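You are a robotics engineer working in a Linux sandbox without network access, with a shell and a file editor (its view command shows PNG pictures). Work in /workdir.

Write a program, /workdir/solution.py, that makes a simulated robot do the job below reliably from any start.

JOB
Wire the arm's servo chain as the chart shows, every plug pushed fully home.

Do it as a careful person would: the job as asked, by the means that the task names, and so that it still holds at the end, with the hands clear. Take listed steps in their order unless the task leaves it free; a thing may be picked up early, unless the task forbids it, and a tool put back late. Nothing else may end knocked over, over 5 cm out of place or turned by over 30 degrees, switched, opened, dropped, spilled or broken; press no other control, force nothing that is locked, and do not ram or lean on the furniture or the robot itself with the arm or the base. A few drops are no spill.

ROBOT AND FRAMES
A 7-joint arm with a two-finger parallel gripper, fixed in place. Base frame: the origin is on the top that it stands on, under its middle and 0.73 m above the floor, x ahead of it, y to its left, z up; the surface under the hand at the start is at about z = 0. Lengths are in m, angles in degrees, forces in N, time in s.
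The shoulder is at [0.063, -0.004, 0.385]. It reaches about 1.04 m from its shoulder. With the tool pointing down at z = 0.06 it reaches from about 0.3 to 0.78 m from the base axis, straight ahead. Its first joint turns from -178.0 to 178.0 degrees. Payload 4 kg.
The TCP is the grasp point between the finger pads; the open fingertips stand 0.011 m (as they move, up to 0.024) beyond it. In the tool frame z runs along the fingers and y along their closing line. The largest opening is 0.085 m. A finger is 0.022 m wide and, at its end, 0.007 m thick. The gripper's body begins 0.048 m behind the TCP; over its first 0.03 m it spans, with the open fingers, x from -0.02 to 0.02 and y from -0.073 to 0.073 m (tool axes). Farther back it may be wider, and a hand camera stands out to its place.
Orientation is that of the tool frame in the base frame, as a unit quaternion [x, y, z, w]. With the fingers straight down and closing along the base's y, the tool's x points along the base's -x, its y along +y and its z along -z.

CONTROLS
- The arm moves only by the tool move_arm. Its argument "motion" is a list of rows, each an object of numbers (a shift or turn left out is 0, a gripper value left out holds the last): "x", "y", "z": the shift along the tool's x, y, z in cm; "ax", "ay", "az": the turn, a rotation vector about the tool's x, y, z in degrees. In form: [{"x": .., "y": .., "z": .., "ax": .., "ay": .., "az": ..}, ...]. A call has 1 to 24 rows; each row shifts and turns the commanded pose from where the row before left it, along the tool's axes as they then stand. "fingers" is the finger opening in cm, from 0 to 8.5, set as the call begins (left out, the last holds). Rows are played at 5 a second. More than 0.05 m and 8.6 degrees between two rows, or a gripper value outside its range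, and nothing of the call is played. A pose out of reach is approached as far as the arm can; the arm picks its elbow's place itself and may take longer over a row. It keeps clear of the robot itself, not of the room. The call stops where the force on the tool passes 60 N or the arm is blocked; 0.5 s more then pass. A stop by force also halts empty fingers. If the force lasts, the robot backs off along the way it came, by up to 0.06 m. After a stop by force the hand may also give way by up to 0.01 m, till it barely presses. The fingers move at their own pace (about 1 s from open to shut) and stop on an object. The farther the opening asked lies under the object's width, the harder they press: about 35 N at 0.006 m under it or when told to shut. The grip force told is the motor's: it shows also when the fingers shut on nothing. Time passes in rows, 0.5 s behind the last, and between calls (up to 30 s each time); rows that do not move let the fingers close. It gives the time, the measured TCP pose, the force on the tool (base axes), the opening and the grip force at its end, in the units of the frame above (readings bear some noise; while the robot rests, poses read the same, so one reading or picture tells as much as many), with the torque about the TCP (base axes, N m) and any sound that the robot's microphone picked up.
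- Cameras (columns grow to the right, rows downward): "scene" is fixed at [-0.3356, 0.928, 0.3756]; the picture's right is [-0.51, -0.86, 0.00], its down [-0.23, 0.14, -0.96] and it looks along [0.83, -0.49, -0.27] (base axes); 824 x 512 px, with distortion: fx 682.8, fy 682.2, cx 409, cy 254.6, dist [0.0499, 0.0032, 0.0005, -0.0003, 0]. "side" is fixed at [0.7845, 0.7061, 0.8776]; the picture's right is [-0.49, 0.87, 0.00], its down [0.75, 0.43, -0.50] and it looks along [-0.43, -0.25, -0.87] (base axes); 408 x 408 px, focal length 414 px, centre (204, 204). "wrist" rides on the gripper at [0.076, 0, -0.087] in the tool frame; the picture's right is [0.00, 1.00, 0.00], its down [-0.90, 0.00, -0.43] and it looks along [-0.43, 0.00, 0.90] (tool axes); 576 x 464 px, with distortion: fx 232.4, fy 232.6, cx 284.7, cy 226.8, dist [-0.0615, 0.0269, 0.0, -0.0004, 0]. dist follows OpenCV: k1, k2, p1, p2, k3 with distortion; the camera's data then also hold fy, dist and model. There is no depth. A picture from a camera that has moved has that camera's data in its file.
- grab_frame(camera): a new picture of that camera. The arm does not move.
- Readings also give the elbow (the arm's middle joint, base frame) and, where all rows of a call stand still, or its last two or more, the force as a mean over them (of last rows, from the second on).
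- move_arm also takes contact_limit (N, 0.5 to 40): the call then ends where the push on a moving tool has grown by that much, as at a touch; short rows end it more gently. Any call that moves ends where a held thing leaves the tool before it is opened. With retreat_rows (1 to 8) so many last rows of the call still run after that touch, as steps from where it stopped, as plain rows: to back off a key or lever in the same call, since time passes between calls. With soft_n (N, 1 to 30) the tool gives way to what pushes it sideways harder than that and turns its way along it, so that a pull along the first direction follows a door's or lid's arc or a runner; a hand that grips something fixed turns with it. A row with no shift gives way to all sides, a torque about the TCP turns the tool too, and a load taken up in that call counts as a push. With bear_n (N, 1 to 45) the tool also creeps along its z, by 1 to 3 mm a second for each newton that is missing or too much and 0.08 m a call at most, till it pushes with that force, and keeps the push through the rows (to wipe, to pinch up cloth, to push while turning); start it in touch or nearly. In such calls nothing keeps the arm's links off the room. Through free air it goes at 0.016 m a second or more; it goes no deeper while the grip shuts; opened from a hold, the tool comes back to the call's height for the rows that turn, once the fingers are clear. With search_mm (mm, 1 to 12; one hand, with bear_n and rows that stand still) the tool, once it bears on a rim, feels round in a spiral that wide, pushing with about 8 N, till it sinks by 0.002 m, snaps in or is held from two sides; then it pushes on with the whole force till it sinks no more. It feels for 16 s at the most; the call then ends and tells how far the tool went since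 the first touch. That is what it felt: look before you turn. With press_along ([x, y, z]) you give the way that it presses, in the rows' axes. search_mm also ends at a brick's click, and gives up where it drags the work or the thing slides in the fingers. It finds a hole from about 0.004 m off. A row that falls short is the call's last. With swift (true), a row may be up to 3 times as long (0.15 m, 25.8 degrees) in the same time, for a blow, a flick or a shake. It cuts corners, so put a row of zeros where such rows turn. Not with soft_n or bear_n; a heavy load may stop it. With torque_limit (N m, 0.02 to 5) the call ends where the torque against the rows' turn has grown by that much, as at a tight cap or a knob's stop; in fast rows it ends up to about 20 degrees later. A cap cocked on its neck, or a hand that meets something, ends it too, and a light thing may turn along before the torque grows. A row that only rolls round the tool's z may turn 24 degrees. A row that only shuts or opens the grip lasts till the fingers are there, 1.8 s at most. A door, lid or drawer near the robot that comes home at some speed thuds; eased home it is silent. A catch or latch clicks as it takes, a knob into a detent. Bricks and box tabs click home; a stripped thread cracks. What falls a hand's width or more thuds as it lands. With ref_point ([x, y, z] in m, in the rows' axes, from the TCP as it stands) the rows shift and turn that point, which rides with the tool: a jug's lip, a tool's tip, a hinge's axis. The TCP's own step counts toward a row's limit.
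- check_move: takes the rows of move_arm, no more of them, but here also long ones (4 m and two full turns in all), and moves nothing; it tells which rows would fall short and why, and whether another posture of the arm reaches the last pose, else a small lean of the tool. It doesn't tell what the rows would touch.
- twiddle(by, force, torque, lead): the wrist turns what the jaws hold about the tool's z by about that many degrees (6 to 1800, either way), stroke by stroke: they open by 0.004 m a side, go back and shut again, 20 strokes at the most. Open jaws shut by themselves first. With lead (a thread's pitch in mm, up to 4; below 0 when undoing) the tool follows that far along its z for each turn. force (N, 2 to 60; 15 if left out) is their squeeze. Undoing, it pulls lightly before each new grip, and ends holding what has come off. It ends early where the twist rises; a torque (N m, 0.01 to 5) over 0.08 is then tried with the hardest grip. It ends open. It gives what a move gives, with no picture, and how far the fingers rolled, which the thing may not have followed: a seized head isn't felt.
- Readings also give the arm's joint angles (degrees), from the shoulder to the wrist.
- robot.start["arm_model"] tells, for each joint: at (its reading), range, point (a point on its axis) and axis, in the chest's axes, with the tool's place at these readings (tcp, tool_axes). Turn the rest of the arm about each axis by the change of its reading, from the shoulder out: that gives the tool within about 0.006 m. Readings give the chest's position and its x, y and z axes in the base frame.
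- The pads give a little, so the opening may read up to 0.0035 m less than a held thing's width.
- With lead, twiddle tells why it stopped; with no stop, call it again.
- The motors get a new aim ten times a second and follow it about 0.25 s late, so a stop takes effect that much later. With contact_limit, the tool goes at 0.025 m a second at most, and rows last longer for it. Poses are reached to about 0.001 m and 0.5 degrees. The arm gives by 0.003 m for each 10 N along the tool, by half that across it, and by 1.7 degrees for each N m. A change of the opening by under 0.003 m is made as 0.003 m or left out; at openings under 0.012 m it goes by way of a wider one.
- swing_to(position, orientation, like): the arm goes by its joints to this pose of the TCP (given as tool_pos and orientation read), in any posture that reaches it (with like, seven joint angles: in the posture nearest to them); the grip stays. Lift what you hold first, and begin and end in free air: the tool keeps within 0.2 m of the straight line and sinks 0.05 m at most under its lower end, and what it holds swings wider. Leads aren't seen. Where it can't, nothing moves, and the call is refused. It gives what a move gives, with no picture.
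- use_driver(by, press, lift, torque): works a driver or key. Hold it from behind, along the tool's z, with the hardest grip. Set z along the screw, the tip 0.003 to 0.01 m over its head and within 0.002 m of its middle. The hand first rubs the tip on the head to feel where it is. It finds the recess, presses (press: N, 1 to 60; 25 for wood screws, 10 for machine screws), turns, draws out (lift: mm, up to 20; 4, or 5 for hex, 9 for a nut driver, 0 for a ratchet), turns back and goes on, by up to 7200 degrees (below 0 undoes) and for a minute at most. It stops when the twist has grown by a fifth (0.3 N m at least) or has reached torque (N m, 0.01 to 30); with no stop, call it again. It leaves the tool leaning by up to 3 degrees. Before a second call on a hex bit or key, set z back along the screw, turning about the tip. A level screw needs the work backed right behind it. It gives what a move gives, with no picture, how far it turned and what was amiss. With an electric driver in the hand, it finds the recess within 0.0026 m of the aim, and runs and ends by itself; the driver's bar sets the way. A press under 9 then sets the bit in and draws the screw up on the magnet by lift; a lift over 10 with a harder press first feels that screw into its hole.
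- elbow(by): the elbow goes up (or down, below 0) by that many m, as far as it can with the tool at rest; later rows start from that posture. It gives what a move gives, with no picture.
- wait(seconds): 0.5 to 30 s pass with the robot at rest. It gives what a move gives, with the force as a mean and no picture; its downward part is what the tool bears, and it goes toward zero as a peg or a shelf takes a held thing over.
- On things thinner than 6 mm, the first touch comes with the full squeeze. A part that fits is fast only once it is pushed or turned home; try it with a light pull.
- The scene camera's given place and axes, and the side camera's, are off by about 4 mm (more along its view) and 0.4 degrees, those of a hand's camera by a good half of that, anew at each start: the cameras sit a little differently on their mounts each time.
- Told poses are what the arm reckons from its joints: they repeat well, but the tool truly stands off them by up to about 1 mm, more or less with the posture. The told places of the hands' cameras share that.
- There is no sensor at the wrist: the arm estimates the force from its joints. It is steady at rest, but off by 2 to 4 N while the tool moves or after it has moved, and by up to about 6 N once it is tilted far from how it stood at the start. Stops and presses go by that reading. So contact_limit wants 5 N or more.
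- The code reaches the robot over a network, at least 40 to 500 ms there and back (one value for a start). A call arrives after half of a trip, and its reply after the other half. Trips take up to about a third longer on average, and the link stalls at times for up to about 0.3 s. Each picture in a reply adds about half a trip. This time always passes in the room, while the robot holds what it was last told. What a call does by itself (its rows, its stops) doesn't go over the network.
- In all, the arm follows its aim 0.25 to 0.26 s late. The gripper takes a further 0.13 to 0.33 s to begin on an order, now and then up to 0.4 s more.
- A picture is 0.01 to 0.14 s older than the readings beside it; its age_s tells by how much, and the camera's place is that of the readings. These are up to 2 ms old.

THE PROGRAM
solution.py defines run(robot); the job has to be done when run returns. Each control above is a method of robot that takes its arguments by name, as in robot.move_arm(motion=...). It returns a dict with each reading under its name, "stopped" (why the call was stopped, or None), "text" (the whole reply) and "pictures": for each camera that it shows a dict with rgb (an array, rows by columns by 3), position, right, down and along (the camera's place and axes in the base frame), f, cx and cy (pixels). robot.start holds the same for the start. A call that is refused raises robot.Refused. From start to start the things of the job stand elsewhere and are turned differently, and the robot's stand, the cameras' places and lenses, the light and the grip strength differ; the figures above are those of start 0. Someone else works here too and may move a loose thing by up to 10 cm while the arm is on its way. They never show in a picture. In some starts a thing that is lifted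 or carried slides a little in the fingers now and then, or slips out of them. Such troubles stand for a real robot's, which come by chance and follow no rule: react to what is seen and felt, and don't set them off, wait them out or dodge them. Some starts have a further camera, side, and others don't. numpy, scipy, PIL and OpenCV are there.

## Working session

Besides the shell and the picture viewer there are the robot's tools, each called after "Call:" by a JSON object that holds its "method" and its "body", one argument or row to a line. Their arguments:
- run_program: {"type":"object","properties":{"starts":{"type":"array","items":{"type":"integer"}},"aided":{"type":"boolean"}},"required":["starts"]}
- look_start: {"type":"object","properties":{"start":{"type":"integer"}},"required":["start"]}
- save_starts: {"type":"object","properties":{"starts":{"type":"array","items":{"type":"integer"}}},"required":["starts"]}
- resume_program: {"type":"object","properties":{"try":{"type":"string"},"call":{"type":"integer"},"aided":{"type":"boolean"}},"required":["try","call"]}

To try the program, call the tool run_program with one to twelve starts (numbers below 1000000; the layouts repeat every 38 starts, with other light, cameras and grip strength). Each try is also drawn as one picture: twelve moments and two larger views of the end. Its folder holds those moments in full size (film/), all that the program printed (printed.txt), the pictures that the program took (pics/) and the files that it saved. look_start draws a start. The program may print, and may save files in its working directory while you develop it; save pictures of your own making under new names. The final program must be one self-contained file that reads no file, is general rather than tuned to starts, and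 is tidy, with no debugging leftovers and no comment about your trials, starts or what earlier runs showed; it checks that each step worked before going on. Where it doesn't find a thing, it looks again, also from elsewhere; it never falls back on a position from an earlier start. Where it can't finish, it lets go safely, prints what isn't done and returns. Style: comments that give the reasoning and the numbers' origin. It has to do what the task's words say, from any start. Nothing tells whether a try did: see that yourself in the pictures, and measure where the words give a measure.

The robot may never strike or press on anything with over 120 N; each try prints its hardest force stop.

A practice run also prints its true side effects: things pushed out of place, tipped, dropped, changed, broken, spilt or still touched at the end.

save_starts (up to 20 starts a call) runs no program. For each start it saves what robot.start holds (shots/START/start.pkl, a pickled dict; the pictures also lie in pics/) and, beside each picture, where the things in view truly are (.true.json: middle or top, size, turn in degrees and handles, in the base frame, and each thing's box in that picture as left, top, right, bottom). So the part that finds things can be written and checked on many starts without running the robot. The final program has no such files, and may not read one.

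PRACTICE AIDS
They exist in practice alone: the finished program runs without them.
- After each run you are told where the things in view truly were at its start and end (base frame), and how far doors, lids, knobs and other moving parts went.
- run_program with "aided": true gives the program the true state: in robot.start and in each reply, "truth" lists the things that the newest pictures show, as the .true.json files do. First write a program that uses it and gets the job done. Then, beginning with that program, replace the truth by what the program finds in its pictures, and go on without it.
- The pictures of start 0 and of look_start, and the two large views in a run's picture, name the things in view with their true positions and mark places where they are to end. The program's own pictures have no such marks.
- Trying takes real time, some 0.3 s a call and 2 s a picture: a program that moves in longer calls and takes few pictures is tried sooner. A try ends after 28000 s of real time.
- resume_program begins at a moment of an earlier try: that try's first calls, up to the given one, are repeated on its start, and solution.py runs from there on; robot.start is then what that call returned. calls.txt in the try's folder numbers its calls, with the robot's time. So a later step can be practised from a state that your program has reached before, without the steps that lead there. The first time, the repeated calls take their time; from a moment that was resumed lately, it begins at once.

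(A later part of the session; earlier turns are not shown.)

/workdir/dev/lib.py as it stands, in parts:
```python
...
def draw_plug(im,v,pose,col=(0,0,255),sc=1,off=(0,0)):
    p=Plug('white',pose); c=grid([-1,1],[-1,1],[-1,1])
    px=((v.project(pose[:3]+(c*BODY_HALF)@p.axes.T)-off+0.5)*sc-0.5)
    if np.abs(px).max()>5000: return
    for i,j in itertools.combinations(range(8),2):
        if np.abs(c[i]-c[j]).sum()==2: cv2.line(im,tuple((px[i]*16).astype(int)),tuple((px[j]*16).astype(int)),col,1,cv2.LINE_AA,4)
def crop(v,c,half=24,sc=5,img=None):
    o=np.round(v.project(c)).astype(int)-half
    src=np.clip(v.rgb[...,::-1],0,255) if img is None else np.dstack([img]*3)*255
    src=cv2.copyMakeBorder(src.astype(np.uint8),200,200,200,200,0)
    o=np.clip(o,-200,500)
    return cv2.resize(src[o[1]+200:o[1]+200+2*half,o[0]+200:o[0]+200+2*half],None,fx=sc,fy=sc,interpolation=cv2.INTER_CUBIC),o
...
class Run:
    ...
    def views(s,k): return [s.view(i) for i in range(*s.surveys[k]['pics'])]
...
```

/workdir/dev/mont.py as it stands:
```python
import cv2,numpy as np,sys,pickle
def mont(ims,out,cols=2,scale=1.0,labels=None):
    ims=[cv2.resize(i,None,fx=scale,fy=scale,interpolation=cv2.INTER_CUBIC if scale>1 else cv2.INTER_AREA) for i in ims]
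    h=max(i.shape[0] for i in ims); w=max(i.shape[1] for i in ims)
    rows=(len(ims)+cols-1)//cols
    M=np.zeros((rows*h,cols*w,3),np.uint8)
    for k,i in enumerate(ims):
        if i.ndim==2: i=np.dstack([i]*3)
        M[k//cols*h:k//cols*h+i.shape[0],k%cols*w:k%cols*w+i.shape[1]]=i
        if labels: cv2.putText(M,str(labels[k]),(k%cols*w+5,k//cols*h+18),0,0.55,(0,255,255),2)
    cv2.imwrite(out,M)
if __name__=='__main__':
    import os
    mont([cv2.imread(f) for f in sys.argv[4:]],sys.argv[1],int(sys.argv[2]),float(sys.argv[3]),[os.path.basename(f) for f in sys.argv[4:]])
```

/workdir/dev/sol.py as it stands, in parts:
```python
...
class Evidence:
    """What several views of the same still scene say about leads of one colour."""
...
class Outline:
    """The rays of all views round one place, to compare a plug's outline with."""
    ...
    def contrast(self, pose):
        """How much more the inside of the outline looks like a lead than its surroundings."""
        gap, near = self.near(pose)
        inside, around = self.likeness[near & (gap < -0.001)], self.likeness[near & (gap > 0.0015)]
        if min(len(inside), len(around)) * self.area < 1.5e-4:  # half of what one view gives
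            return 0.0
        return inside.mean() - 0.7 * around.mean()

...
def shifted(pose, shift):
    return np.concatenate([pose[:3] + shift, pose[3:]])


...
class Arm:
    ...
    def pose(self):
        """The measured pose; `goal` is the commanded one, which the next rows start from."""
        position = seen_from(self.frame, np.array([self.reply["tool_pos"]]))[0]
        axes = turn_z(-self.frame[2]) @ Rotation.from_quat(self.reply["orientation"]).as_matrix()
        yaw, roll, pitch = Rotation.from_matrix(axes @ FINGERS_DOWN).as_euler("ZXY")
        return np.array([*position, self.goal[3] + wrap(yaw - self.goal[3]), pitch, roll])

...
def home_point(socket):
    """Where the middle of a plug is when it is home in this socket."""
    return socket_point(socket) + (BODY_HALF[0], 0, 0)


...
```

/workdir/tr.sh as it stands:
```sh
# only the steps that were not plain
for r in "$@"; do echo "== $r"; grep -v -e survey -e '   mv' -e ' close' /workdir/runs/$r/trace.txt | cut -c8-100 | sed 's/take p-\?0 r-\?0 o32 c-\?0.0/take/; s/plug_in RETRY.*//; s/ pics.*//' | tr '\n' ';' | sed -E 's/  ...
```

Call:
{"method": "run_program", "body": {
  "starts": [75,114,115,116,117,118,119,120,121,123,124,125]
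}}

```text
start 75: the program ran to its end; ended at 1337 s after 590 calls; force stops 0; side effects: none; picture: runs/029_start75/film.png
truly, at the start (base frame, m): power lead middle [0.554, 0.564, 0.003]; power plug middle [0.62, 0.481, 0.008], turned -154.0 degrees; power plug middle [0.577, 0.461, 0.008], turned -154.0 degrees; bus lead middle [0.481, 0.48, 0.003]; bus plug middle [0.488, 0.373, 0.008], turned 171.0 degrees; bus plug middle [0.441, 0.381, 0.008], turned 171.0 degrees; bus lead middle [0.344, 0.536, 0.003]; bus plug middle [0.337, 0.428, 0.008], turned 164.0 degrees; bus plug middle [0.291, 0.442, 0.008], turned 164.0 degrees; bus lead middle [0.256, 0.55, 0.003]; bus plug middle [0.245, 0.443, 0.008], turned 161.0 degrees; bus plug middle [0.199, 0.458, 0.008], turned 161.0 degrees; bus lead middle [0.117, 0.611, 0.003]; bus plug middle [0.132, 0.504, 0.008], turned 175.0 degrees; bus plug middle [0.085, 0.508, 0.008], turned 175.0 degrees; wiring chart middle [0.355, 0.122, 0.133], turned -176.0 degrees
truly, at the end (base frame, m): power lead middle [0.55, 0.427, 0.022]; power plug middle [0.595, 0.328, 0.042], turned -180.0 degrees; power plug middle [0.507, 0.327, 0.042], turned -180.0 degrees; bus lead middle [0.385, 0.42, 0.024]; bus plug middle [0.473, 0.326, 0.042], turned -180.0 degrees; bus plug middle [0.297, 0.326, 0.042], turned 180.0 degrees; bus lead middle [0.334, 0.424, 0.021]; bus plug middle [0.399, 0.326, 0.042], turned -180.0 degrees; bus plug middle [0.263, 0.326, 0.042], turned -180.0 degrees; bus lead middle [0.28, 0.421, 0.024]; bus plug middle [0.365, 0.326, 0.042], turned -180.0 degrees; bus plug middle [0.195, 0.326, 0.042], turned 180.0 degrees; bus lead middle [0.127, 0.428, 0.022]; bus plug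 middle [0.161, 0.326, 0.042], turned -180.0 degrees; bus plug middle [0.093, 0.325, 0.042], turned -180.0 degrees; wiring chart middle [0.355, 0.122, 0.133], turned -176.0 degrees
Looking again: the plug did not go in as it was held.
The chain is wired, all plugs home.

start 114: the program ran to its end; ended at 922 s after 448 calls; force stops 0; side effects: none; picture: runs/029_start114/film.png
truly, at the start (base frame, m): power lead middle [0.614, 0.551, 0.003]; power plug middle [0.598, 0.446, 0.008], turned 158.0 degrees; power plug middle [0.553, 0.465, 0.008], turned 158.0 degrees; bus lead middle [0.427, 0.568, 0.003]; bus plug middle [0.458, 0.465, 0.008], turned -176.0 degrees; bus plug middle [0.41, 0.462, 0.008], turned -176.0 degrees; bus lead middle [0.328, 0.503, 0.003]; bus plug middle [0.357, 0.4, 0.008], turned -177.0 degrees; bus plug middle [0.309, 0.397, 0.008], turned -177.0 degrees; bus lead middle [0.181, 0.55, 0.004]; bus plug middle [0.208, 0.446, 0.008], turned -178.0 degrees; bus plug middle [0.159, 0.444, 0.008], turned -179.0 degrees; bus lead middle [0.137, 0.473, 0.003]; bus plug middle [0.191, 0.38, 0.008], turned -164.0 degrees; bus plug middle [0.146, 0.366, 0.008], turned -162.0 degrees; wiring chart middle [0.345, 0.107, 0.133], turned 169.0 degrees
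truly, at the end (base frame, m): power lead middle [0.55, 0.427, 0.022]; power plug middle [0.595, 0.328, 0.042], turned -180.0 degrees; power plug middle [0.507, 0.327, 0.042], turned -180.0 degrees; bus lead middle [0.385, 0.42, 0.024]; bus plug middle [0.473, 0.326, 0.042], turned -180.0 degrees; bus plug middle [0.297, 0.326, 0.042], turned -180.0 degrees; bus lead middle [0.331, 0.424, 0.022]; bus plug middle [0.399, 0.326, 0.042], turned -180.0 degrees; bus plug middle [0.263, 0.326, 0.042], turned -180.0 degrees; bus lead middle [0.28, 0.421, 0.025]; bus plug middle [0.365, 0.326, 0.042], turned -180.0 degrees; bus plug middle [0.195, 0.326, 0.042], turned 180.0 degrees; bus lead middle [0.127, 0.428, 0.022]; bus plug middle [0.161, 0.326, 0.042], turned -180.0 degrees; bus plug middle [0.093, 0.326, 0.042], turned -180.0 degrees; target cube middle [0.79, 0.281, 0.016], turned -165.0 degrees
The chain is wired, all plugs home.

start 115: the program ran to its end; ended at 1448 s after 684 calls; force stops 0; side effects: none; picture: runs/029_start115/film.png
truly, at the start (base frame, m): power lead middle [0.605, 0.489, 0.003]; power plug middle [0.575, 0.387, 0.008], turned 150.0 degrees; power plug middle [0.533, 0.411, 0.008], turned 150.0 degrees; bus lead middle [0.439, 0.51, 0.004]; bus plug middle [0.476, 0.409, 0.008], turned -175.0 degrees; bus plug middle [0.426, 0.404, 0.008], turned -171.0 degrees; bus lead middle [0.396, 0.521, 0.004]; bus plug middle [0.37, 0.416, 0.008], turned 151.0 degrees; bus plug middle [0.327, 0.44, 0.008], turned 160.0 degrees; bus lead middle [0.168, 0.523, 0.003]; bus plug middle [0.244, 0.446, 0.008], turned -148.0 degrees; bus plug middle [0.203, 0.421, 0.008], turned -148.0 degrees; bus lead middle [0.08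, 0.553, 0.003]; bus plug middle [0.112, 0.451, 0.008], turned -176.0 degrees; bus plug middle [0.064, 0.447, 0.008], turned -176.0 degrees; wiring chart middle [0.353, 0.093, 0.133], turned 176.0 degrees
truly, at the end (base frame, m): power lead middle [0.551, 0.428, 0.021]; power plug middle [0.595, 0.327, 0.042], turned -180.0 degrees; power plug middle [0.507, 0.328, 0.041], turned -180.0 degrees; bus lead middle [0.428, 0.435, 0.017]; bus plug middle [0.473, 0.326, 0.042], turned -180.0 degrees; bus plug middle [0.336, 0.35, 0.01], turned 149.0 degrees; bus lead middle [0.314, 0.407, 0.017]; bus plug middle [0.399, 0.326, 0.042], turned -180.0 degrees; bus plug middle [0.264, 0.327, 0.043], turned 176.0 degrees; bus lead middle [0.278, 0.42, 0.022]; bus plug middle [0.365, 0.326, 0.043], turned -180.0 degrees; bus plug middle [0.195, 0.326, 0.042], turned 180.0 degrees; bus lead middle [0.127, 0.428, 0.022]; bus plug middle [0.161, 0.326, 0.042], turned -180.0 degrees; bus plug middle [0.093, 0.326, 0.042], turned -180.0 degrees; control board middle [-0.11, 0.305, 0.005], turned -177.0 degrees
Looking again: the fingers did not close on the lead alone.
Looking again: the plug is no longer where it was seen.
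Looking again: the plug is no longer where it was seen.
Looking again: the fingers did not close on the lead alone.
The plug has come out of socket 4.
Not done: BUS to 1 IN is not plugged in.

start 116: the program ran to its end; ended at 779 s after 426 calls; force stops 0; side effects: none; picture: runs/029_start116/film.png
truly, at the start (base frame, m): power lead middle [0.62, -0.047, 0.003]; power plug middle [0.519, -0.014, 0.008], turned 59.0 degrees; power plug middle [0.544, 0.027, 0.008], turned 59.0 degrees; bus lead middle [0.667, 0.115, 0.003]; bus plug middle [0.562, 0.136, 0.008], turned 66.0 degrees; bus plug middle [0.581, 0.18, 0.008], turned 66.0 degrees; bus lead middle [0.614, 0.325, 0.004]; bus plug middle [0.513, 0.277, 0.008], turned 107.0 degrees; bus plug middle [0.513, 0.319, 0.008], turned 108.0 degrees; bus lead middle [0.587, 0.385, 0.004]; bus plug middle [0.479, 0.392, 0.008], turned 76.0 degrees; bus plug middle [0.493, 0.432, 0.008], turned 76.0 degrees; bus lead middle [0.659, 0.593, 0.003]; bus plug middle [0.591, 0.509, 0.008], turned 128.0 degrees; bus plug middle [0.562, 0.547, 0.008], turned 128.0 degrees; wiring chart middle [0.246, 0.181, 0.133], turned 88.0 degrees
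truly, at the end (base frame, m): power lead middle [0.527, 0.049, 0.022]; power plug middle [0.427, 0.005, 0.042], turned 90.0 degrees; power plug middle [0.427, 0.093, 0.042], turned 90.0 degrees; bus lead middle [0.52, 0.216, 0.024]; bus plug middle [0.425, 0.127, 0.042], turned 90.0 degrees; bus plug middle [0.425, 0.303, 0.042], turned 90.0 degrees; bus lead middle [0.524, 0.269, 0.022]; bus plug middle [0.425, 0.201, 0.042], turned 90.0 degrees; bus plug middle [0.425, 0.337, 0.042], turned 90.0 degrees; bus lead middle [0.52, 0.319, 0.023]; bus plug middle [0.426, 0.235, 0.042], turned 90.0 degrees; bus plug middle [0.425, 0.405, 0.042], turned 90.0 degrees; bus lead middle [0.528, 0.473, 0.022]; bus plug middle [0.425, 0.439, 0.042], turned 90.0 degrees; bus plug middle [0.425, 0.507, 0.042], turned 90.0 degrees; wiring chart middle [0.246, 0.181, 0.133], turned 88.0 degrees
The chain is wired, all plugs home.

start 117: the program ran to its end; ended at 918 s after 485 calls; force stops 0; side effects: none; picture: runs/029_start117/film.png
truly, at the start (base frame, m): power lead middle [0.697, -0.078, 0.003]; power plug middle [0.592, -0.067, 0.008], turned 71.0 degrees; power plug middle [0.607, -0.022, 0.008], turned 71.0 degrees; bus lead middle [0.675, 0.035, 0.003]; bus plug middle [0.572, 0.063, 0.008], turned 62.0 degrees; bus plug middle [0.594, 0.105, 0.008], turned 62.0 degrees; bus lead middle [0.569, 0.157, 0.003]; bus plug middle [0.462, 0.16, 0.008], turned 75.0 degrees; bus plug middle [0.474, 0.206, 0.008], turned 75.0 degrees; bus lead middle [0.578, 0.354, 0.003]; bus plug middle [0.497, 0.284, 0.008], turned 118.0 degrees; bus plug middle [0.474, 0.326, 0.008], turned 118.0 degrees; bus lead middle [0.599, 0.431, 0.003]; bus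 plug middle [0.496, 0.4, 0.008], turned 93.0 degrees; bus plug middle [0.493, 0.448, 0.008], turned 93.0 degrees; wiring chart middle [0.239, 0.264, 0.133], turned 86.0 degrees
truly, at the end (base frame, m): power lead middle [0.527, -0.051, 0.022]; power plug middle [0.427, -0.095, 0.042], turned 90.0 degrees; power plug middle [0.427, -0.007, 0.042], turned 89.0 degrees; bus lead middle [0.52, 0.114, 0.024]; bus plug middle [0.425, 0.027, 0.042], turned 90.0 degrees; bus plug middle [0.426, 0.203, 0.042], turned 89.0 degrees; bus lead middle [0.524, 0.168, 0.022]; bus plug middle [0.426, 0.101, 0.042], turned 90.0 degrees; bus plug middle [0.425, 0.237, 0.042], turned 90.0 degrees; bus lead middle [0.521, 0.219, 0.025]; bus plug middle [0.425, 0.135, 0.042], turned 90.0 degrees; bus plug middle [0.426, 0.305, 0.042], turned 89.0 degrees; bus lead middle [0.528, 0.372, 0.023]; bus plug middle [0.425, 0.339, 0.042], turned 90.0 degrees; bus plug middle [0.425, 0.407, 0.042], turned 90.0 degrees; target cube middle [0.381, -0.29, 0.016], turned 105.0 degrees
Looking again: the fingers did not close on the lead alone.
The chain is wired, all plugs home.

start 118: the program ran to its end; ended at 818 s after 421 calls; force stops 0; side effects: none; picture: runs/029_start118/film.png
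truly, at the start (base frame, m): power lead middle [0.694, 0.092, 0.003]; power plug middle [0.625, 0.013, 0.008], turned 126.0 degrees; power plug middle [0.596, 0.052, 0.008], turned 126.0 degrees; bus lead middle [0.607, 0.126, 0.003]; bus plug middle [0.496, 0.122, 0.008], turned 62.0 degrees; bus plug middle [0.519, 0.164, 0.008], turned 62.0 degrees; bus lead middle [0.622, 0.29, 0.003]; bus plug middle [0.521, 0.254, 0.008], turned 97.0 degrees; bus plug middle [0.515, 0.301, 0.008], turned 97.0 degrees; bus lead middle [0.579, 0.388, 0.003]; bus plug middle [0.476, 0.363, 0.008], turned 95.0 degrees; bus plug middle [0.473, 0.406, 0.008], turned 88.0 degrees; bus lead middle [0.621, 0.458, 0.003]; bus plug middle [0.513, 0.474, 0.008], turned 69.0 degrees; bus plug middle [0.533, 0.517, 0.008], turned 69.0 degrees; target cube middle [0.469, -0.19, 0.016], turned 96.0 degrees
truly, at the end (base frame, m): power lead middle [0.527, 0.049, 0.022]; power plug middle [0.427, 0.005, 0.042], turned 90.0 degrees; power plug middle [0.427, 0.093, 0.042], turned 90.0 degrees; bus lead middle [0.517, 0.23, 0.024]; bus plug middle [0.426, 0.127, 0.042], turned 90.0 degrees; bus plug middle [0.425, 0.303, 0.042], turned 90.0 degrees; bus lead middle [0.521, 0.253, 0.024]; bus plug middle [0.426, 0.201, 0.042], turned 89.0 degrees; bus plug middle [0.425, 0.337, 0.042], turned 90.0 degrees; bus lead middle [0.52, 0.316, 0.022]; bus plug middle [0.425, 0.235, 0.042], turned 90.0 degrees; bus plug middle [0.426, 0.405, 0.042], turned 90.0 degrees; bus lead middle [0.528, 0.472, 0.022]; bus plug middle [0.425, 0.439, 0.042], turned 90.0 degrees; bus plug middle [0.425, 0.507, 0.042], turned 90.0 degrees; target cube middle [0.381, -0.19, 0.016], turned 105.0 degrees
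The chain is wired, all plugs home.

start 119: the program ran to its end; ended at 1110 s after 556 calls; force stops 0; side effects: none; picture: runs/029_start119/film.png
truly, at the start (base frame, m): power lead middle [0.648, 0.075, 0.005]; power plug middle [0.592, -0.001, 0.008], turned 124.0 degrees; power plug middle [0.548, 0.019, 0.008], turned 129.0 degrees; bus lead middle [0.63, 0.115, 0.004]; bus plug middle [0.524, 0.135, 0.008], turned 68.0 degrees; bus plug middle [0.545, 0.179, 0.008], turned 69.0 degrees; bus lead middle [0.595, 0.284, 0.003]; bus plug middle [0.488, 0.275, 0.008], turned 82.0 degrees; bus plug middle [0.495, 0.323, 0.008], turned 82.0 degrees; bus lead middle [0.604, 0.413, 0.003]; bus plug middle [0.504, 0.397, 0.008], turned 97.0 degrees; bus plug middle [0.498, 0.445, 0.008], turned 97.0 degrees; bus lead middle [0.71, 0.428, 0.003]; bus plug middle [0.609, 0.465, 0.008], turned 57.0 degrees; bus plug middle [0.635, 0.505, 0.008], turned 57.0 degrees; wiring chart middle [0.239, 0.214, 0.133], turned 95.0 degrees
truly, at the end (base frame, m): power lead middle [0.527, 0.049, 0.022]; power plug middle [0.427, 0.005, 0.042], turned 90.0 degrees; power plug middle [0.427, 0.093, 0.042], turned 89.0 degrees; bus lead middle [0.52, 0.215, 0.023]; bus plug middle [0.425, 0.127, 0.042], turned 90.0 degrees; bus plug middle [0.425, 0.303, 0.042], turned 90.0 degrees; bus lead middle [0.519, 0.271, 0.023]; bus plug middle [0.426, 0.2, 0.043], turned 88.0 degrees; bus plug middle [0.425, 0.337, 0.042], turned 90.0 degrees; bus lead middle [0.54, 0.419, 0.003]; bus plug middle [0.439, 0.411, 0.008], turned 94.0 degrees; bus plug middle [0.439, 0.461, 0.008], turned 94.0 degrees; bus lead middle [0.541, 0.402, 0.016]; bus plug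 middle [0.426, 0.439, 0.043], turned 90.0 degrees; bus plug middle [0.553, 0.513, 0.008], turned 12.0 degrees; wiring chart middle [0.239, 0.214, 0.133], turned 95.0 degrees
Not done: 2 OUT to 3 IN is not plugged in; 3 OUT to 4 IN is not plugged in.

start 120: the program ran to its end; ended at 887 s after 486 calls; force stops 0; side effects: none; picture: runs/029_start120/film.png
truly, at the start (base frame, m): power lead middle [0.627, 0.515, 0.003]; power plug middle [0.646, 0.411, 0.008], turned 178.0 degrees; power plug middle [0.598, 0.413, 0.008], turned 178.0 degrees; bus lead middle [0.465, 0.505, 0.003]; bus plug middle [0.457, 0.398, 0.008], turned 163.0 degrees; bus plug middle [0.411, 0.413, 0.008], turned 163.0 degrees; bus lead middle [0.322, 0.479, 0.003]; bus plug middle [0.358, 0.378, 0.008], turned -173.0 degrees; bus plug middle [0.31, 0.373, 0.008], turned -173.0 degrees; bus lead middle [0.203, 0.516, 0.003]; bus plug middle [0.246, 0.418, 0.008], turned -169.0 degrees; bus plug middle [0.199, 0.409, 0.008], turned -169.0 degrees; bus lead middle [0.128, 0.572, 0.003]; bus plug middle [0.152, 0.467, 0.008], turned -180.0 degrees; bus plug middle [0.104, 0.467, 0.008], turned -180.0 degrees; board spacer middle [-0.135, 0.46, 0.008], turned 90.0 degrees
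truly, at the end (base frame, m): power lead middle [0.551, 0.427, 0.022]; power plug middle [0.595, 0.328, 0.042], turned 180.0 degrees; power plug middle [0.507, 0.328, 0.042], turned 179.0 degrees; bus lead middle [0.385, 0.421, 0.025]; bus plug middle [0.473, 0.326, 0.042], turned -180.0 degrees; bus plug middle [0.297, 0.326, 0.042], turned 180.0 degrees; bus lead middle [0.331, 0.424, 0.022]; bus plug middle [0.399, 0.326, 0.042], turned -180.0 degrees; bus plug middle [0.263, 0.326, 0.042], turned -180.0 degrees; bus lead middle [0.281, 0.421, 0.024]; bus plug middle [0.365, 0.326, 0.042], turned -180.0 degrees; bus plug middle [0.195, 0.326, 0.042], turned 179.0 degrees; bus lead middle [0.127, 0.428, 0.022]; bus plug middle [0.161, 0.326, 0.042], turned 180.0 degrees; bus plug middle [0.093, 0.326, 0.042], turned -180.0 degrees; target cube middle [0.79, 0.281, 0.016], turned -165.0 degrees
The chain is wired, all plugs home.

start 121: the program ran to its end; ended at 1858 s after 702 calls; force stops 0; side effects: none; picture: runs/029_start121/film.png
truly, at the start (base frame, m): power lead middle [0.654, 0.007, 0.003]; power plug middle [0.548, 0.006, 0.008], turned 77.0 degrees; power plug middle [0.559, 0.053, 0.008], turned 77.0 degrees; bus lead middle [0.613, 0.148, 0.003]; bus plug middle [0.508, 0.128, 0.008], turned 88.0 degrees; bus plug middle [0.51, 0.176, 0.008], turned 88.0 degrees; bus lead middle [0.584, 0.242, 0.003]; bus plug middle [0.478, 0.26, 0.008], turned 67.0 degrees; bus plug middle [0.496, 0.304, 0.008], turned 67.0 degrees; bus lead middle [0.601, 0.411, 0.003]; bus plug middle [0.494, 0.411, 0.008], turned 77.0 degrees; bus plug middle [0.505, 0.458, 0.008], turned 77.0 degrees; bus lead middle [0.574, 0.568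, 0.003]; bus plug middle [0.467, 0.554, 0.008], turned 85.0 degrees; bus plug middle [0.472, 0.601, 0.008], turned 85.0 degrees; wiring chart middle [0.207, 0.335, 0.133], turned 94.0 degrees
truly, at the end (base frame, m): power lead middle [0.527, 0.049, 0.022]; power plug middle [0.427, 0.005, 0.042], turned 90.0 degrees; power plug middle [0.427, 0.093, 0.042], turned 89.0 degrees; bus lead middle [0.52, 0.216, 0.025]; bus plug middle [0.425, 0.127, 0.042], turned 90.0 degrees; bus plug middle [0.426, 0.303, 0.042], turned 90.0 degrees; bus lead middle [0.524, 0.269, 0.022]; bus plug middle [0.426, 0.201, 0.042], turned 90.0 degrees; bus plug middle [0.425, 0.337, 0.042], turned 90.0 degrees; bus lead middle [0.521, 0.319, 0.024]; bus plug middle [0.426, 0.235, 0.042], turned 90.0 degrees; bus plug middle [0.425, 0.405, 0.042], turned 90.0 degrees; bus lead middle [0.425, 0.494, 0.047]; bus plug middle [0.52, 0.523, 0.009], turned 24.0 degrees; bus plug middle [0.426, 0.507, 0.042], turned 90.0 degrees; target cube middle [0.469, -0.19, 0.016], turned 96.0 degrees
Looking again: a lead was not found.
Looking again: a lead was not found.
Looking again: a lead was not found.
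Looking again: a lead was not found.
Looking again: a lead was not found.
Looking again: a lead was not found.
Looking again: a lead was not found.
Looking again: a lead was not found.
Looking again: a lead was not found.
Looking again: a lead was not found.
Looking again: a lead was not found.
Looking again: a lead was not found.
Not done: 3 OUT to 4 IN is not plugged in.

start 123: the program ran to its end; ended at 859 s after 421 calls; force stops 0; side effects: none; picture: runs/029_start123/film.png
truly, at the start (base frame, m): power lead middle [0.6, 0.594, 0.003]; power plug middle [0.61, 0.488, 0.008], turned 172.0 degrees; power plug middle [0.563, 0.495, 0.008], turned 172.0 degrees; bus lead middle [0.475, 0.516, 0.003]; bus plug middle [0.485, 0.409, 0.008], turned 173.0 degrees; bus plug middle [0.438, 0.415, 0.008], turned 173.0 degrees; bus lead middle [0.382, 0.507, 0.003]; bus plug middle [0.368, 0.4, 0.008], turned 159.0 degrees; bus plug middle [0.323, 0.417, 0.008], turned 160.0 degrees; bus lead middle [0.15, 0.536, 0.003]; bus plug middle [0.199, 0.441, 0.008], turned -166.0 degrees; bus plug middle [0.153, 0.429, 0.008], turned -166.0 degrees; bus lead middle [-0.013, 0.516, 0.003]; bus plug middle [0.067, 0.444, 0.008], turned -145.0 degrees; bus plug middle [0.027, 0.417, 0.008], turned -145.0 degrees; thumb nut middle [-0.135, 0.535, 0.006], turned 180.0 degrees
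truly, at the end (base frame, m): power lead middle [0.551, 0.427, 0.022]; power plug middle [0.595, 0.327, 0.042], turned -180.0 degrees; power plug middle [0.507, 0.327, 0.042], turned -180.0 degrees; bus lead middle [0.384, 0.42, 0.025]; bus plug middle [0.473, 0.325, 0.042], turned -180.0 degrees; bus plug middle [0.297, 0.325, 0.042], turned -180.0 degrees; bus lead middle [0.331, 0.424, 0.022]; bus plug middle [0.399, 0.325, 0.042], turned -180.0 degrees; bus plug middle [0.263, 0.325, 0.042], turned -180.0 degrees; bus lead middle [0.281, 0.421, 0.024]; bus plug middle [0.365, 0.325, 0.042], turned -180.0 degrees; bus plug middle [0.195, 0.325, 0.042], turned 180.0 degrees; bus lead middle [0.127, 0.428, 0.022]; bus plug middle [0.161, 0.325, 0.042], turned -180.0 degrees; bus plug middle [0.093, 0.325, 0.042], turned -180.0 degrees; wiring chart middle [0.367, 0.1, 0.133], turned -171.0 degrees
The chain is wired, all plugs home.

start 124: the program ran to its end; ended at 955 s after 443 calls; force stops 0; side effects: none; picture: runs/029_start124/film.png
truly, at the start (base frame, m): power lead middle [0.632, 0.017, 0.003]; power plug middle [0.526, 0.026, 0.008], turned 72.0 degrees; power plug middle [0.542, 0.072, 0.008], turned 72.0 degrees; bus lead middle [0.645, 0.099, 0.003]; bus plug middle [0.545, 0.137, 0.008], turned 56.0 degrees; bus plug middle [0.571, 0.177, 0.008], turned 56.0 degrees; bus lead middle [0.608, 0.25, 0.003]; bus plug middle [0.504, 0.28, 0.008], turned 61.0 degrees; bus plug middle [0.528, 0.322, 0.008], turned 61.0 degrees; bus lead middle [0.613, 0.425, 0.003]; bus plug middle [0.512, 0.389, 0.008], turned 97.0 degrees; bus plug middle [0.506, 0.436, 0.008], turned 97.0 degrees; bus lead middle [0.563, 0.551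, 0.003]; bus plug middle [0.456, 0.539, 0.008], turned 83.0 degrees; bus plug middle [0.462, 0.587, 0.008], turned 83.0 degrees; wiring chart middle [0.233, 0.185, 0.133], turned 93.0 degrees
truly, at the end (base frame, m): power lead middle [0.527, 0.049, 0.022]; power plug middle [0.427, 0.005, 0.042], turned 90.0 degrees; power plug middle [0.427, 0.093, 0.042], turned 90.0 degrees; bus lead middle [0.52, 0.215, 0.024]; bus plug middle [0.425, 0.127, 0.042], turned 90.0 degrees; bus plug middle [0.425, 0.303, 0.042], turned 90.0 degrees; bus lead middle [0.524, 0.266, 0.022]; bus plug middle [0.425, 0.201, 0.042], turned 90.0 degrees; bus plug middle [0.425, 0.337, 0.042], turned 90.0 degrees; bus lead middle [0.521, 0.32, 0.025]; bus plug middle [0.425, 0.235, 0.042], turned 90.0 degrees; bus plug middle [0.425, 0.405, 0.042], turned 90.0 degrees; bus lead middle [0.528, 0.472, 0.022]; bus plug middle [0.425, 0.439, 0.042], turned 90.0 degrees; bus plug middle [0.426, 0.507, 0.042], turned 90.0 degrees; wiring chart middle [0.233, 0.185, 0.133], turned 93.0 degrees
The chain is wired, all plugs home.

start 125: the program ran to its end; ended at 952 s after 422 calls; force stops 0; side effects: none; picture: runs/029_start125/film.png
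truly, at the start (base frame, m): power lead middle [0.691, 0.072, 0.003]; power plug middle [0.598, 0.021, 0.008], turned 106.0 degrees; power plug middle [0.585, 0.067, 0.008], turned 106.0 degrees; bus lead middle [0.589, 0.166, 0.003]; bus plug middle [0.487, 0.132, 0.008], turned 95.0 degrees; bus plug middle [0.482, 0.18, 0.008], turned 96.0 degrees; bus lead middle [0.642, 0.299, 0.003]; bus plug middle [0.536, 0.287, 0.008], turned 84.0 degrees; bus plug middle [0.541, 0.335, 0.008], turned 84.0 degrees; bus lead middle [0.645, 0.433, 0.003]; bus plug middle [0.551, 0.383, 0.008], turned 105.0 degrees; bus plug middle [0.538, 0.429, 0.008], turned 105.0 degrees; bus lead middle [0.637, 0.529, 0.003]; bus plug middle [0.532, 0.505, 0.008], turned 90.0 degrees; bus plug middle [0.532, 0.553, 0.008], turned 90.0 degrees; wiring chart middle [0.227, 0.296, 0.133], turned 86.0 degrees
truly, at the end (base frame, m): power lead middle [0.527, 0.049, 0.022]; power plug middle [0.427, 0.005, 0.042], turned 90.0 degrees; power plug middle [0.427, 0.093, 0.042], turned 90.0 degrees; bus lead middle [0.52, 0.216, 0.025]; bus plug middle [0.426, 0.127, 0.042], turned 90.0 degrees; bus plug middle [0.425, 0.303, 0.042], turned 90.0 degrees; bus lead middle [0.524, 0.27, 0.022]; bus plug middle [0.425, 0.201, 0.042], turned 90.0 degrees; bus plug middle [0.425, 0.337, 0.042], turned 90.0 degrees; bus lead middle [0.521, 0.32, 0.024]; bus plug middle [0.425, 0.235, 0.042], turned 90.0 degrees; bus plug middle [0.425, 0.405, 0.042], turned 90.0 degrees; bus lead middle [0.528, 0.473, 0.022]; bus plug middle [0.426, 0.439, 0.042], turned 90.0 degrees; bus plug middle [0.425, 0.507, 0.042], turned 90.0 degrees; target cube middle [0.381, -0.19, 0.016], turned 105.0 degrees
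The chain is wired, all plugs home.
```

```bash
cd /workdir; sh tr.sh 029_start75 029_start115 029_start119 029_start121 029_start117 029_start120; grep -v '   mv' runs/029_start119/trace.txt | cut -c1-200 | tail -32
```

```text
== 029_start75

7<-(156 431 8|-32); take p0 r0 o22 c0.8 w16.5 e16,-0,0; blocked16; SQ-0.5; blocked15; blocked15; blocked16; blocked15; blocked15; !stop4;; take p0 r0 o26 c0.1 w16.0; stuck8; AGAIN6 g9.0; take p0 r0 o26 c0.1 w16.0; stuck9; AGAIN6 g9.0; take p0 r0 o26 c0.1 w16.0; stuck9; AGAIN6 g9.0;
7<-(24 378 8|-31); take p0 r-8 o20 c0.7 w3.1; shifted to (68.3 378.6 188.6|-35 -0 -8);
7<-(85 381 8|-45); take w16.0; shifted to (87.6 378.8 190.1|-45 0 0);
== 029_start115

3<-(81 169 8|47); take w16.0; home; re2; re2; take p0 r0 o26 c0.2 w16.0; !pop; PULLED3;
2<-(118 155 8|68); take w16.0; home;
5<-(33 184 8|28);
5<-(25 202 12|27);look_closely RETRY the plug is no longer where it was seen;shift RETRY the plug is no longer where it was seen;;
5<-(25 202 12|27);look_closely RETRY the plug is no longer where it was seen;shift RETRY the plug is no longer where it was seen;
5<-(25 202 12|26); take p0 r0 o26 c0.1 w16.0; stuck10; AGAIN3 g10.5; take p0 r0 o26 c0.1 w16.0; stuck9; AGAIN3 g9.5; take p0 r0 o26 c0.1 w16.0; stuck9; AGAIN3 g9.5;
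5<-(24 210 17|22); take p0 r-8 o32 c1.5 w3.2; !stop3; shifted to (62.0 246.6 188.8|15 -0 -8);
5<-(27 214 8|13); take p0 r0 o32 c1.3 w3.2; !stop3pop; shifted to (59.9 223.0 189.9|11 0 0);
4<-(30 234 8|24); take p0 r0 o13 c0.6 w3.2; shifted to (72.1 252.3 190.0|26 -0 0);
4<-(63 280 11|16); take w16.0; !stop2; shifted to (50.0 252.8 190.0|16 -0 0);
4<-(101 308 8|47); take p0 r0 o22 c0.5 w16.0; home;
== 029_start119

2<-(45 176 8|27); take p0 r0 o20 c0.9 w3.2 e-12,-21,9; shifted to (75.6 168.4 190.0|26 -0 -0);
9<-(228 519 8|-85); take p30 r0 o32 c0.5 w16.0; shifted to (236.2 431.2 170.5|-85 30 0); take p0 r0 o26 c0.0 w16.0; stuck11; AGAIN8 g12.0; take p0 r0 o26 c0.0 w16.0; stuck11; AGAIN8 g12.0; take p0 r0 o26 c0.0 w16.0; stuck11; AGAIN8 g12.0; take p0 r0 o26 c0.0 w16.0; stuck11; AGAIN8 g12.0; take p0 r0 o26 c0.0 w16.0; stuck11; AGAIN
== 029_start121

9<-(58 597 8|-6); take p-6 r0 o32 c0.9 w16.0; home;
8<-(43 547 8|-54); take p0 r-8 o25 c0.6 w16.0; !stop4; shifted to (81.9 527.2 188.5|-54 -0 -8); re1L4; re2L4;next_move RETRY a lead was not found; re2L4;next_move RETRY a lead was not found; re2;next_move RETRY a lead was not found; re2L4;next_move RETRY a lead was not found; re2L4;next_move RETRY a lead was not found; re2L4;nex
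== 029_start117

5<-(159 246 8|-25); !stop2;
5<-(157 254 8|-72); take p0 r0 o20 c0.6 w2.9; shifted to (170.7 210.2 190.0|-78 0 0);
5<-(174 197 8|-78); take w16.0; shifted to (174.0 194.2 190.1|-78 0 0);
7<-(56 411 8|-46); take p6 r0 o32 c0.4 w16.0 e7,-4,12; home;
== 029_start120

9<-(155 491 8|-0); take w15.9; shifted to (157.7 490.5 190.1|-0 0 0);
5<-(100 182 8|-17); take p0 r0 o32 c0.3 w15.9 e0,-16,12; home;
9<-(139 505 8|-1); take w15.9; shifted to (142.3 505.4 190.1|-1 0 -0);
9<-(107 531 8|-53); take w15.9; shifted to (108.9 528.5 190.1|-53 0 -0);
 775.4  take p0 r0 o26 c0.0 w16.0
 781.6  stuck12
 788.7  AGAIN8 g12.0
 800.0 survey 15 pics 106 111 cpu 11 q3=10 costs [8, 8, 11, 7, 9] [[2, 5], [8], [3, 6], [0, 1]] gaps 3:1.5/0.87 6:0.0/0.84 1:1.5/0.92 0:0.5/0.91 5:0.0/0.91 2:0.5/0.93 8:12.5/0.77
 822.7  take p0 r0 o26 c0.0 w16.0
 829.0  stuck11
 836.0  AGAIN8 g12.5
 845.8 survey 16 pics 111 116 cpu 9 q3=11 costs [7, 8, 10, 7, 9] [[2, 5], [8], [3, 6], [0, 1]] gaps 3:1.5/0.86 6:0.0/0.84 1:1.0/0.89 0:0.5/0.91 5:0.0/0.91 2:0.0/0.93 8:12.0/0.80
 865.9  take p0 r0 o26 c0.0 w16.0
 872.3  stuck11
 879.2  AGAIN8 g12.0
 889.2 survey 17 pics 116 121 cpu 10 q3=12 costs [7, 8, 9, 7, 9] [[2, 5], [8], [3, 6], [0, 1]] gaps 3:1.5/0.86 6:0.0/0.83 1:1.0/0.89 0:0.5/0.91 5:0.0/0.91 2:0.0/0.93 8:12.0/0.80
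 909.3  take p0 r0 o26 c0.0 w16.0
 915.4  stuck11
 922.3  AGAIN8 g12.0
 932.1 survey 18 pics 121 126 cpu 10 q3=14 costs [8, 8, 9, 7, 9] [[2, 5], [8], [3, 6], [0, 1]] gaps 3:1.5/0.88 6:0.0/0.84 1:1.0/0.91 0:0.5/0.92 5:0.0/0.92 2:0.0/0.93 8:12.0/0.81
 953.2  take p0 r0 o26 c0.0 w16.0
 959.5  stuck12
 966.5  AGAIN8 g12.0
 979.3 survey 19 pics 126 131 cpu 10 q3=14 costs [7, 8, 10, 7, 9] [[8], [2, 5], [3, 6], [0, 1]] gaps 3:1.5/0.87 6:0.0/0.84 1:1.0/0.91 0:0.5/0.92 5:0.0/0.91 2:0.0/0.93 8:12.0/0.80
 999.6  take p0 r0 o26 c0.0 w16.0
1006.1  stuck11
1013.0  AGAIN8 g12.0
1022.8 survey 20 pics 131 136 cpu 9 q3=15 costs [7, 8, 10, 7, 9] [[2, 5], [8], [3, 6], [0, 1]] gaps 3:0.0/0.86 6:0.0/0.84 1:0.5/0.91 0:0.5/0.92 5:0.0/0.91 2:0.0/0.93 8:12.0/0.78
1042.9  take p0 r0 o26 c0.0 w16.0
1049.2  stuck11
1056.2  AGAIN8 g12.0
1066.7 survey 21 pics 136 141 cpu 8 q3=3 costs [8, 8, 10, 7, 9] [[8], [2, 5], [3, 6], [0, 1]] gaps 3:1.5/0.86 6:0.0/0.84 1:1.5/0.90 0:0.5/0.91 5:0.0/0.91 2:0.0/0.93 8:12.0/0.80
1086.6  take p0 r0 o26 c0.0 w16.0
1093.0  stuck11
1099.9  AGAIN8 g12.0
1109.8 survey 22 pics 141 146 cpu 10 q3=3 costs [8, 8, 10, 8, 10] [[8], [2, 5], [3, 6], [0, 1]] gaps 3:1.5/0.85 6:0.0/0.84 1:1.0/0.91 0:0.5/0.92 5:0.0/0.91 2:0.0/0.93 8:12.0/0.83
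```

```bash
cd /workdir/dev; grep survey ../runs/029_start119/trace.txt | sed 's/.*gaps//' | head -11; cat > t34.py <<'EOF'
from lib import *
ims=[]
for name,k,s in (('029_start119',14,8),('029_start75',None,6),('029_start115',None,3)):
    r=Run(name)
    if k is None:
        import re
        for l in open(r.d+'/trace.txt'):
            m=re.search(r'survey (\d+) .* %d:(9|10)\.'%s,l)
            if m: k=int(m.group(1)); break
    vs=r.views(k)[:5]; ev=Evidence(vs,'white'); pose=np.array([*home_point(s),0,0,0])
    o=Outline(ev,pose[:3],0.0007)
    print(name,k,np.round([o.contrast(shifted(pose,(g,0,0))) for g in np.arange(0,0.013,0.001)],2))
    row=[]
    for v,l in zip(vs,ev.layers):
        a,off=crop(v,pose[:3],30,4); draw_plug(a,v,pose,sc=4,off=off); b,_=crop(v,pose[:3],30,4,img=l[...,0]*l[...,1]); row.append(np.vstack([a,b]))
    ims.append(np.hstack(row))
cv2.imwrite('/workdir/m.png',np.vstack(ims))
EOF
python t34.py
```

```text
 
 3:0.0/0.93
 3:0.0/0.93 6:0.0/0.94
 3:0.0/0.92 6:0.0/0.94 1:1.0/0.93
 3:0.0/0.91 6:0.0/0.94 1:1.0/0.92 0:0.5/0.91
 3:0.0/0.86 6:0.0/0.90 1:1.0/0.92 0:0.5/0.91 5:0.0/0.91
 3:1.5/0.86 6:0.0/0.90 1:1.0/0.92 0:0.5/0.92 5:0.0/0.91
 3:1.5/0.85 6:0.0/0.90 1:1.0/0.91 0:0.5/0.91 5:0.0/0.91 2:0.0/0.93
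 3:1.5/0.86 6:0.0/0.88 1:1.0/0.90 0:0.5/0.91 5:0.0/0.92 2:0.0/0.93 8:0.0/0.90
 3:1.5/0.86 6:0.0/0.84 1:1.0/0.90 0:0.5/0.92 5:0.0/0.91 2:0.0/0.94 8:12.0/0.84
 3:1.5/0.85 6:0.0/0.84 1:1.0/0.90 0:0.5/0.91 5:0.0/0.91 2:0.0/0.94 8:12.0/0.79
029_start119 14 [0.7  0.7  0.71 0.7  0.7  0.71 0.72 0.74 0.75 0.79 0.79 0.8  0.8 ]
029_start75 10 [0.71 0.7  0.71 0.69 0.69 0.69 0.68 0.69 0.7  0.72 0.71 0.7  0.69]
029_start115 17 [0.55 0.56 0.58 0.56 0.55 0.56 0.55 0.57 0.58 0.62 0.62 0.62 0.61]
```

View /workdir/m.png

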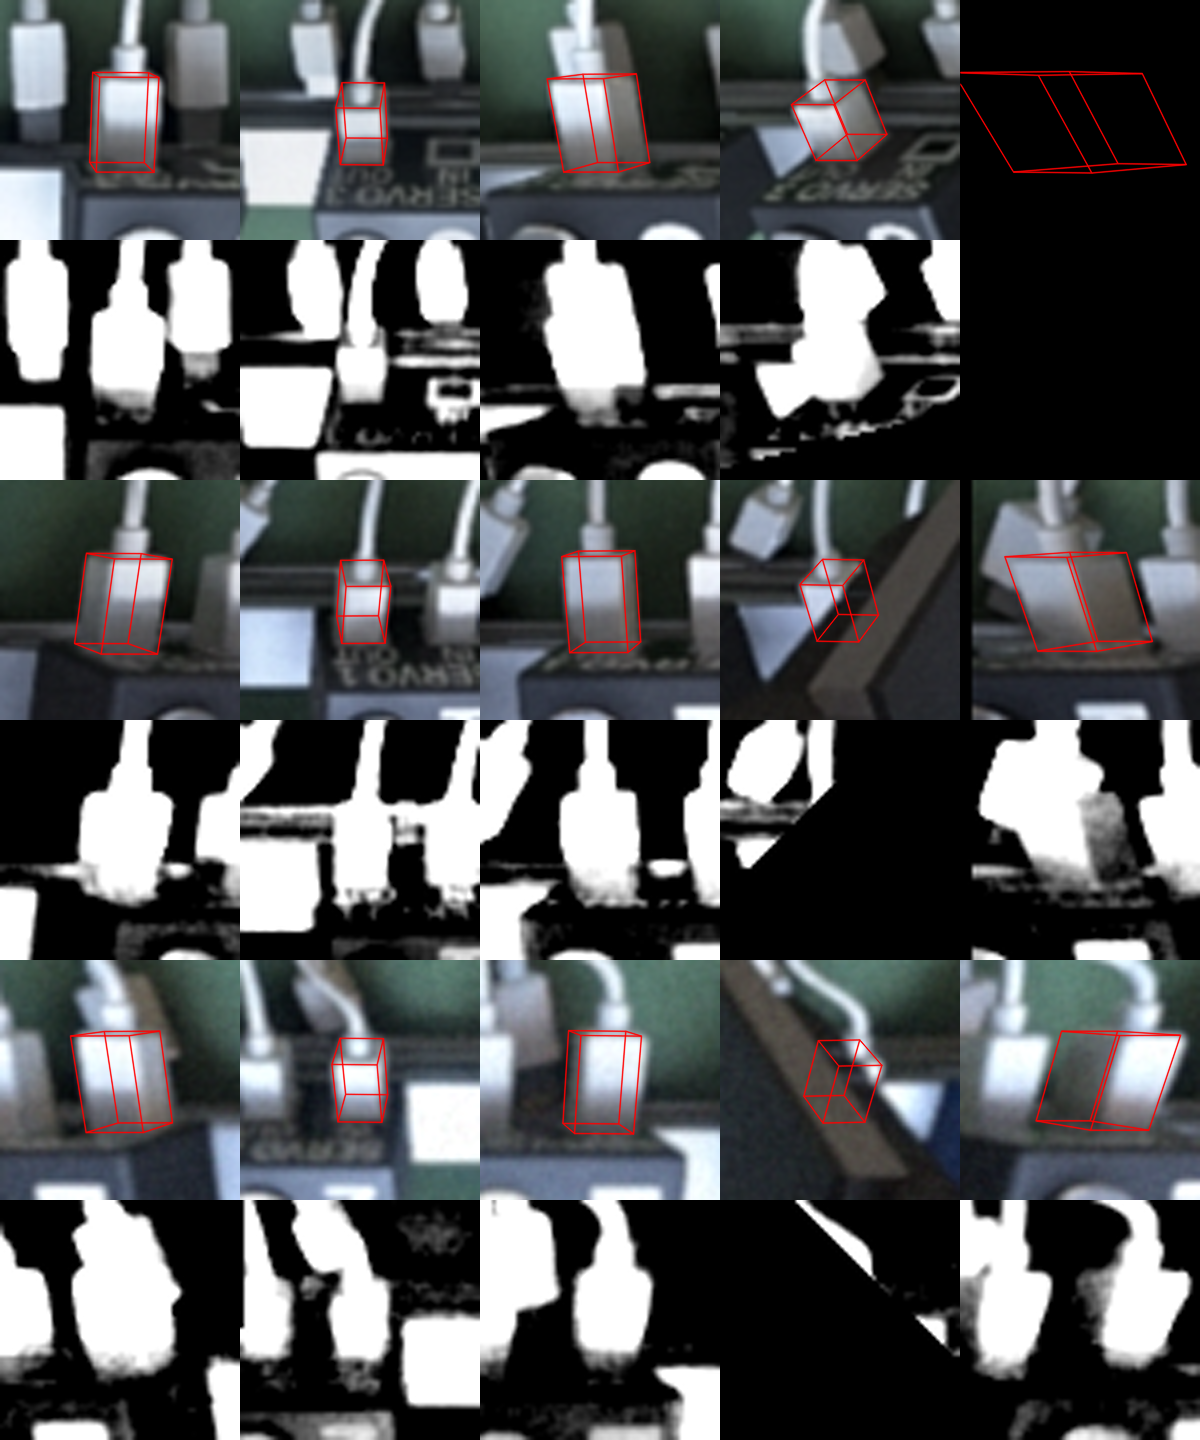

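```bash
cd /workdir/dev; grep -v '   mv' ../runs/029_start115/trace.txt | grep -v close | cut -c1-125 | sed -n 1,42p; python top.py 029_start115 0 5 6 7 8 9 10 12
```

```text
  28.1 survey 0 pics 6 11 cpu 12 q3=-15 costs [8, 8, 8, 11, 11] [] gaps 
  28.1 next 8<-(138 483 8|4)
  53.9  take p0 r0 o32 c-0.0 w16.0
  67.4  home
  84.4 survey 1 pics 14 19 cpu 12 q3=-11 costs [8, 7, 7, 8, 13] [[8]] gaps 8:0.5/0.92
  84.4 next 9<-(112 543 8|-52)
 108.8  take p0 r0 o32 c-0.0 w16.0
 121.2  home
 137.8 survey 2 pics 22 27 cpu 11 q3=-11 costs [8, 8, 8, 9, 11] [[8, 9]] gaps 8:0.5/0.92 9:1.5/0.90
 137.8 next 1<-(97 60 8|-26)
 161.6  take p0 r0 o32 c0.0 w16.0
 173.0  home
 189.6 survey 3 pics 30 35 cpu 13 q3=-9 costs [8, 8, 8, 13, 11] [[8, 9], [1]] gaps 8:0.5/0.91 9:0.0/0.90 1:2.0/0.88
 189.6 next 0<-(53 14 8|19)
 217.3  take p0 r0 o32 c-0.0 w16.0
 227.0  home
 245.2 survey 4 pics 38 43 cpu 13 q3=-11 costs [8, 8, 8, 8, 10] [[8, 9], [0, 1]] gaps 8:2.0/0.92 9:0.5/0.91 1:1.5/0.90 0:0.0/
 245.2 next 6<-(127 266 8|-20)
 272.2  take p0 r0 o32 c0.0 w16.0
 285.4  home
 302.3 survey 5 pics 46 51 cpu 13 q3=-15 costs [7, 8, 7, 8, 11] [[6], [8, 9], [0, 1]] gaps 8:1.5/0.91 9:0.5/0.90 1:2.0/0.88 0
 302.3 next 3<-(81 169 8|47)
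 327.7  take p0 r0 o32 c0.0 w16.0
 340.6  home
 406.7 survey 6 pics 54 69 cpu 44 q3=-20 costs [7, 8, 8, 7, 11] [[6], [3], [8, 9], [0, 1]] gaps 8:0.5/0.92 9:0.5/0.90 1:2.0/0
 406.7  re2
 434.9  take p0 r0 o26 c0.0 w16.0
 441.3  stuck1
 448.3  AGAIN3 g2.0
 507.8 survey 7 pics 69 84 cpu 41 q3=-20 costs [8, 8, 8, 7, 11] [[6], [3], [8, 9], [0, 1]] gaps 8:2.0/0.92 9:0.5/0.91 1:2.0/0
 507.8  re2
 535.2  take p0 r0 o26 c0.2 w16.0
 537.0  !pop
 547.6  PULLED3
 557.3 survey 8 pics 84 89 cpu 13 q3=-14 costs [7, 9, 8, 9, 13] [[6], [8, 9], [0, 1]] gaps 8:0.0/0.92 9:0.0/0.91 1:1.5/0.86 0
 557.3 next 3<-(44 221 8|25)
 582.3  take p0 r0 o26 c0.2 w16.0
 592.3  home
 609.6 survey 9 pics 92 97 cpu 11 q3=-2 costs [8, 9, 7, 9, 11] [[3, 6], [8, 9], [0, 1]] gaps 8:2.0/0.91 9:0.5/0.89 1:1.5/0.87
 609.6 next 4<-(133 353 8|32)
 633.5  take p0 r0 o32 c-0.0 w16.0
 650.1  home
```

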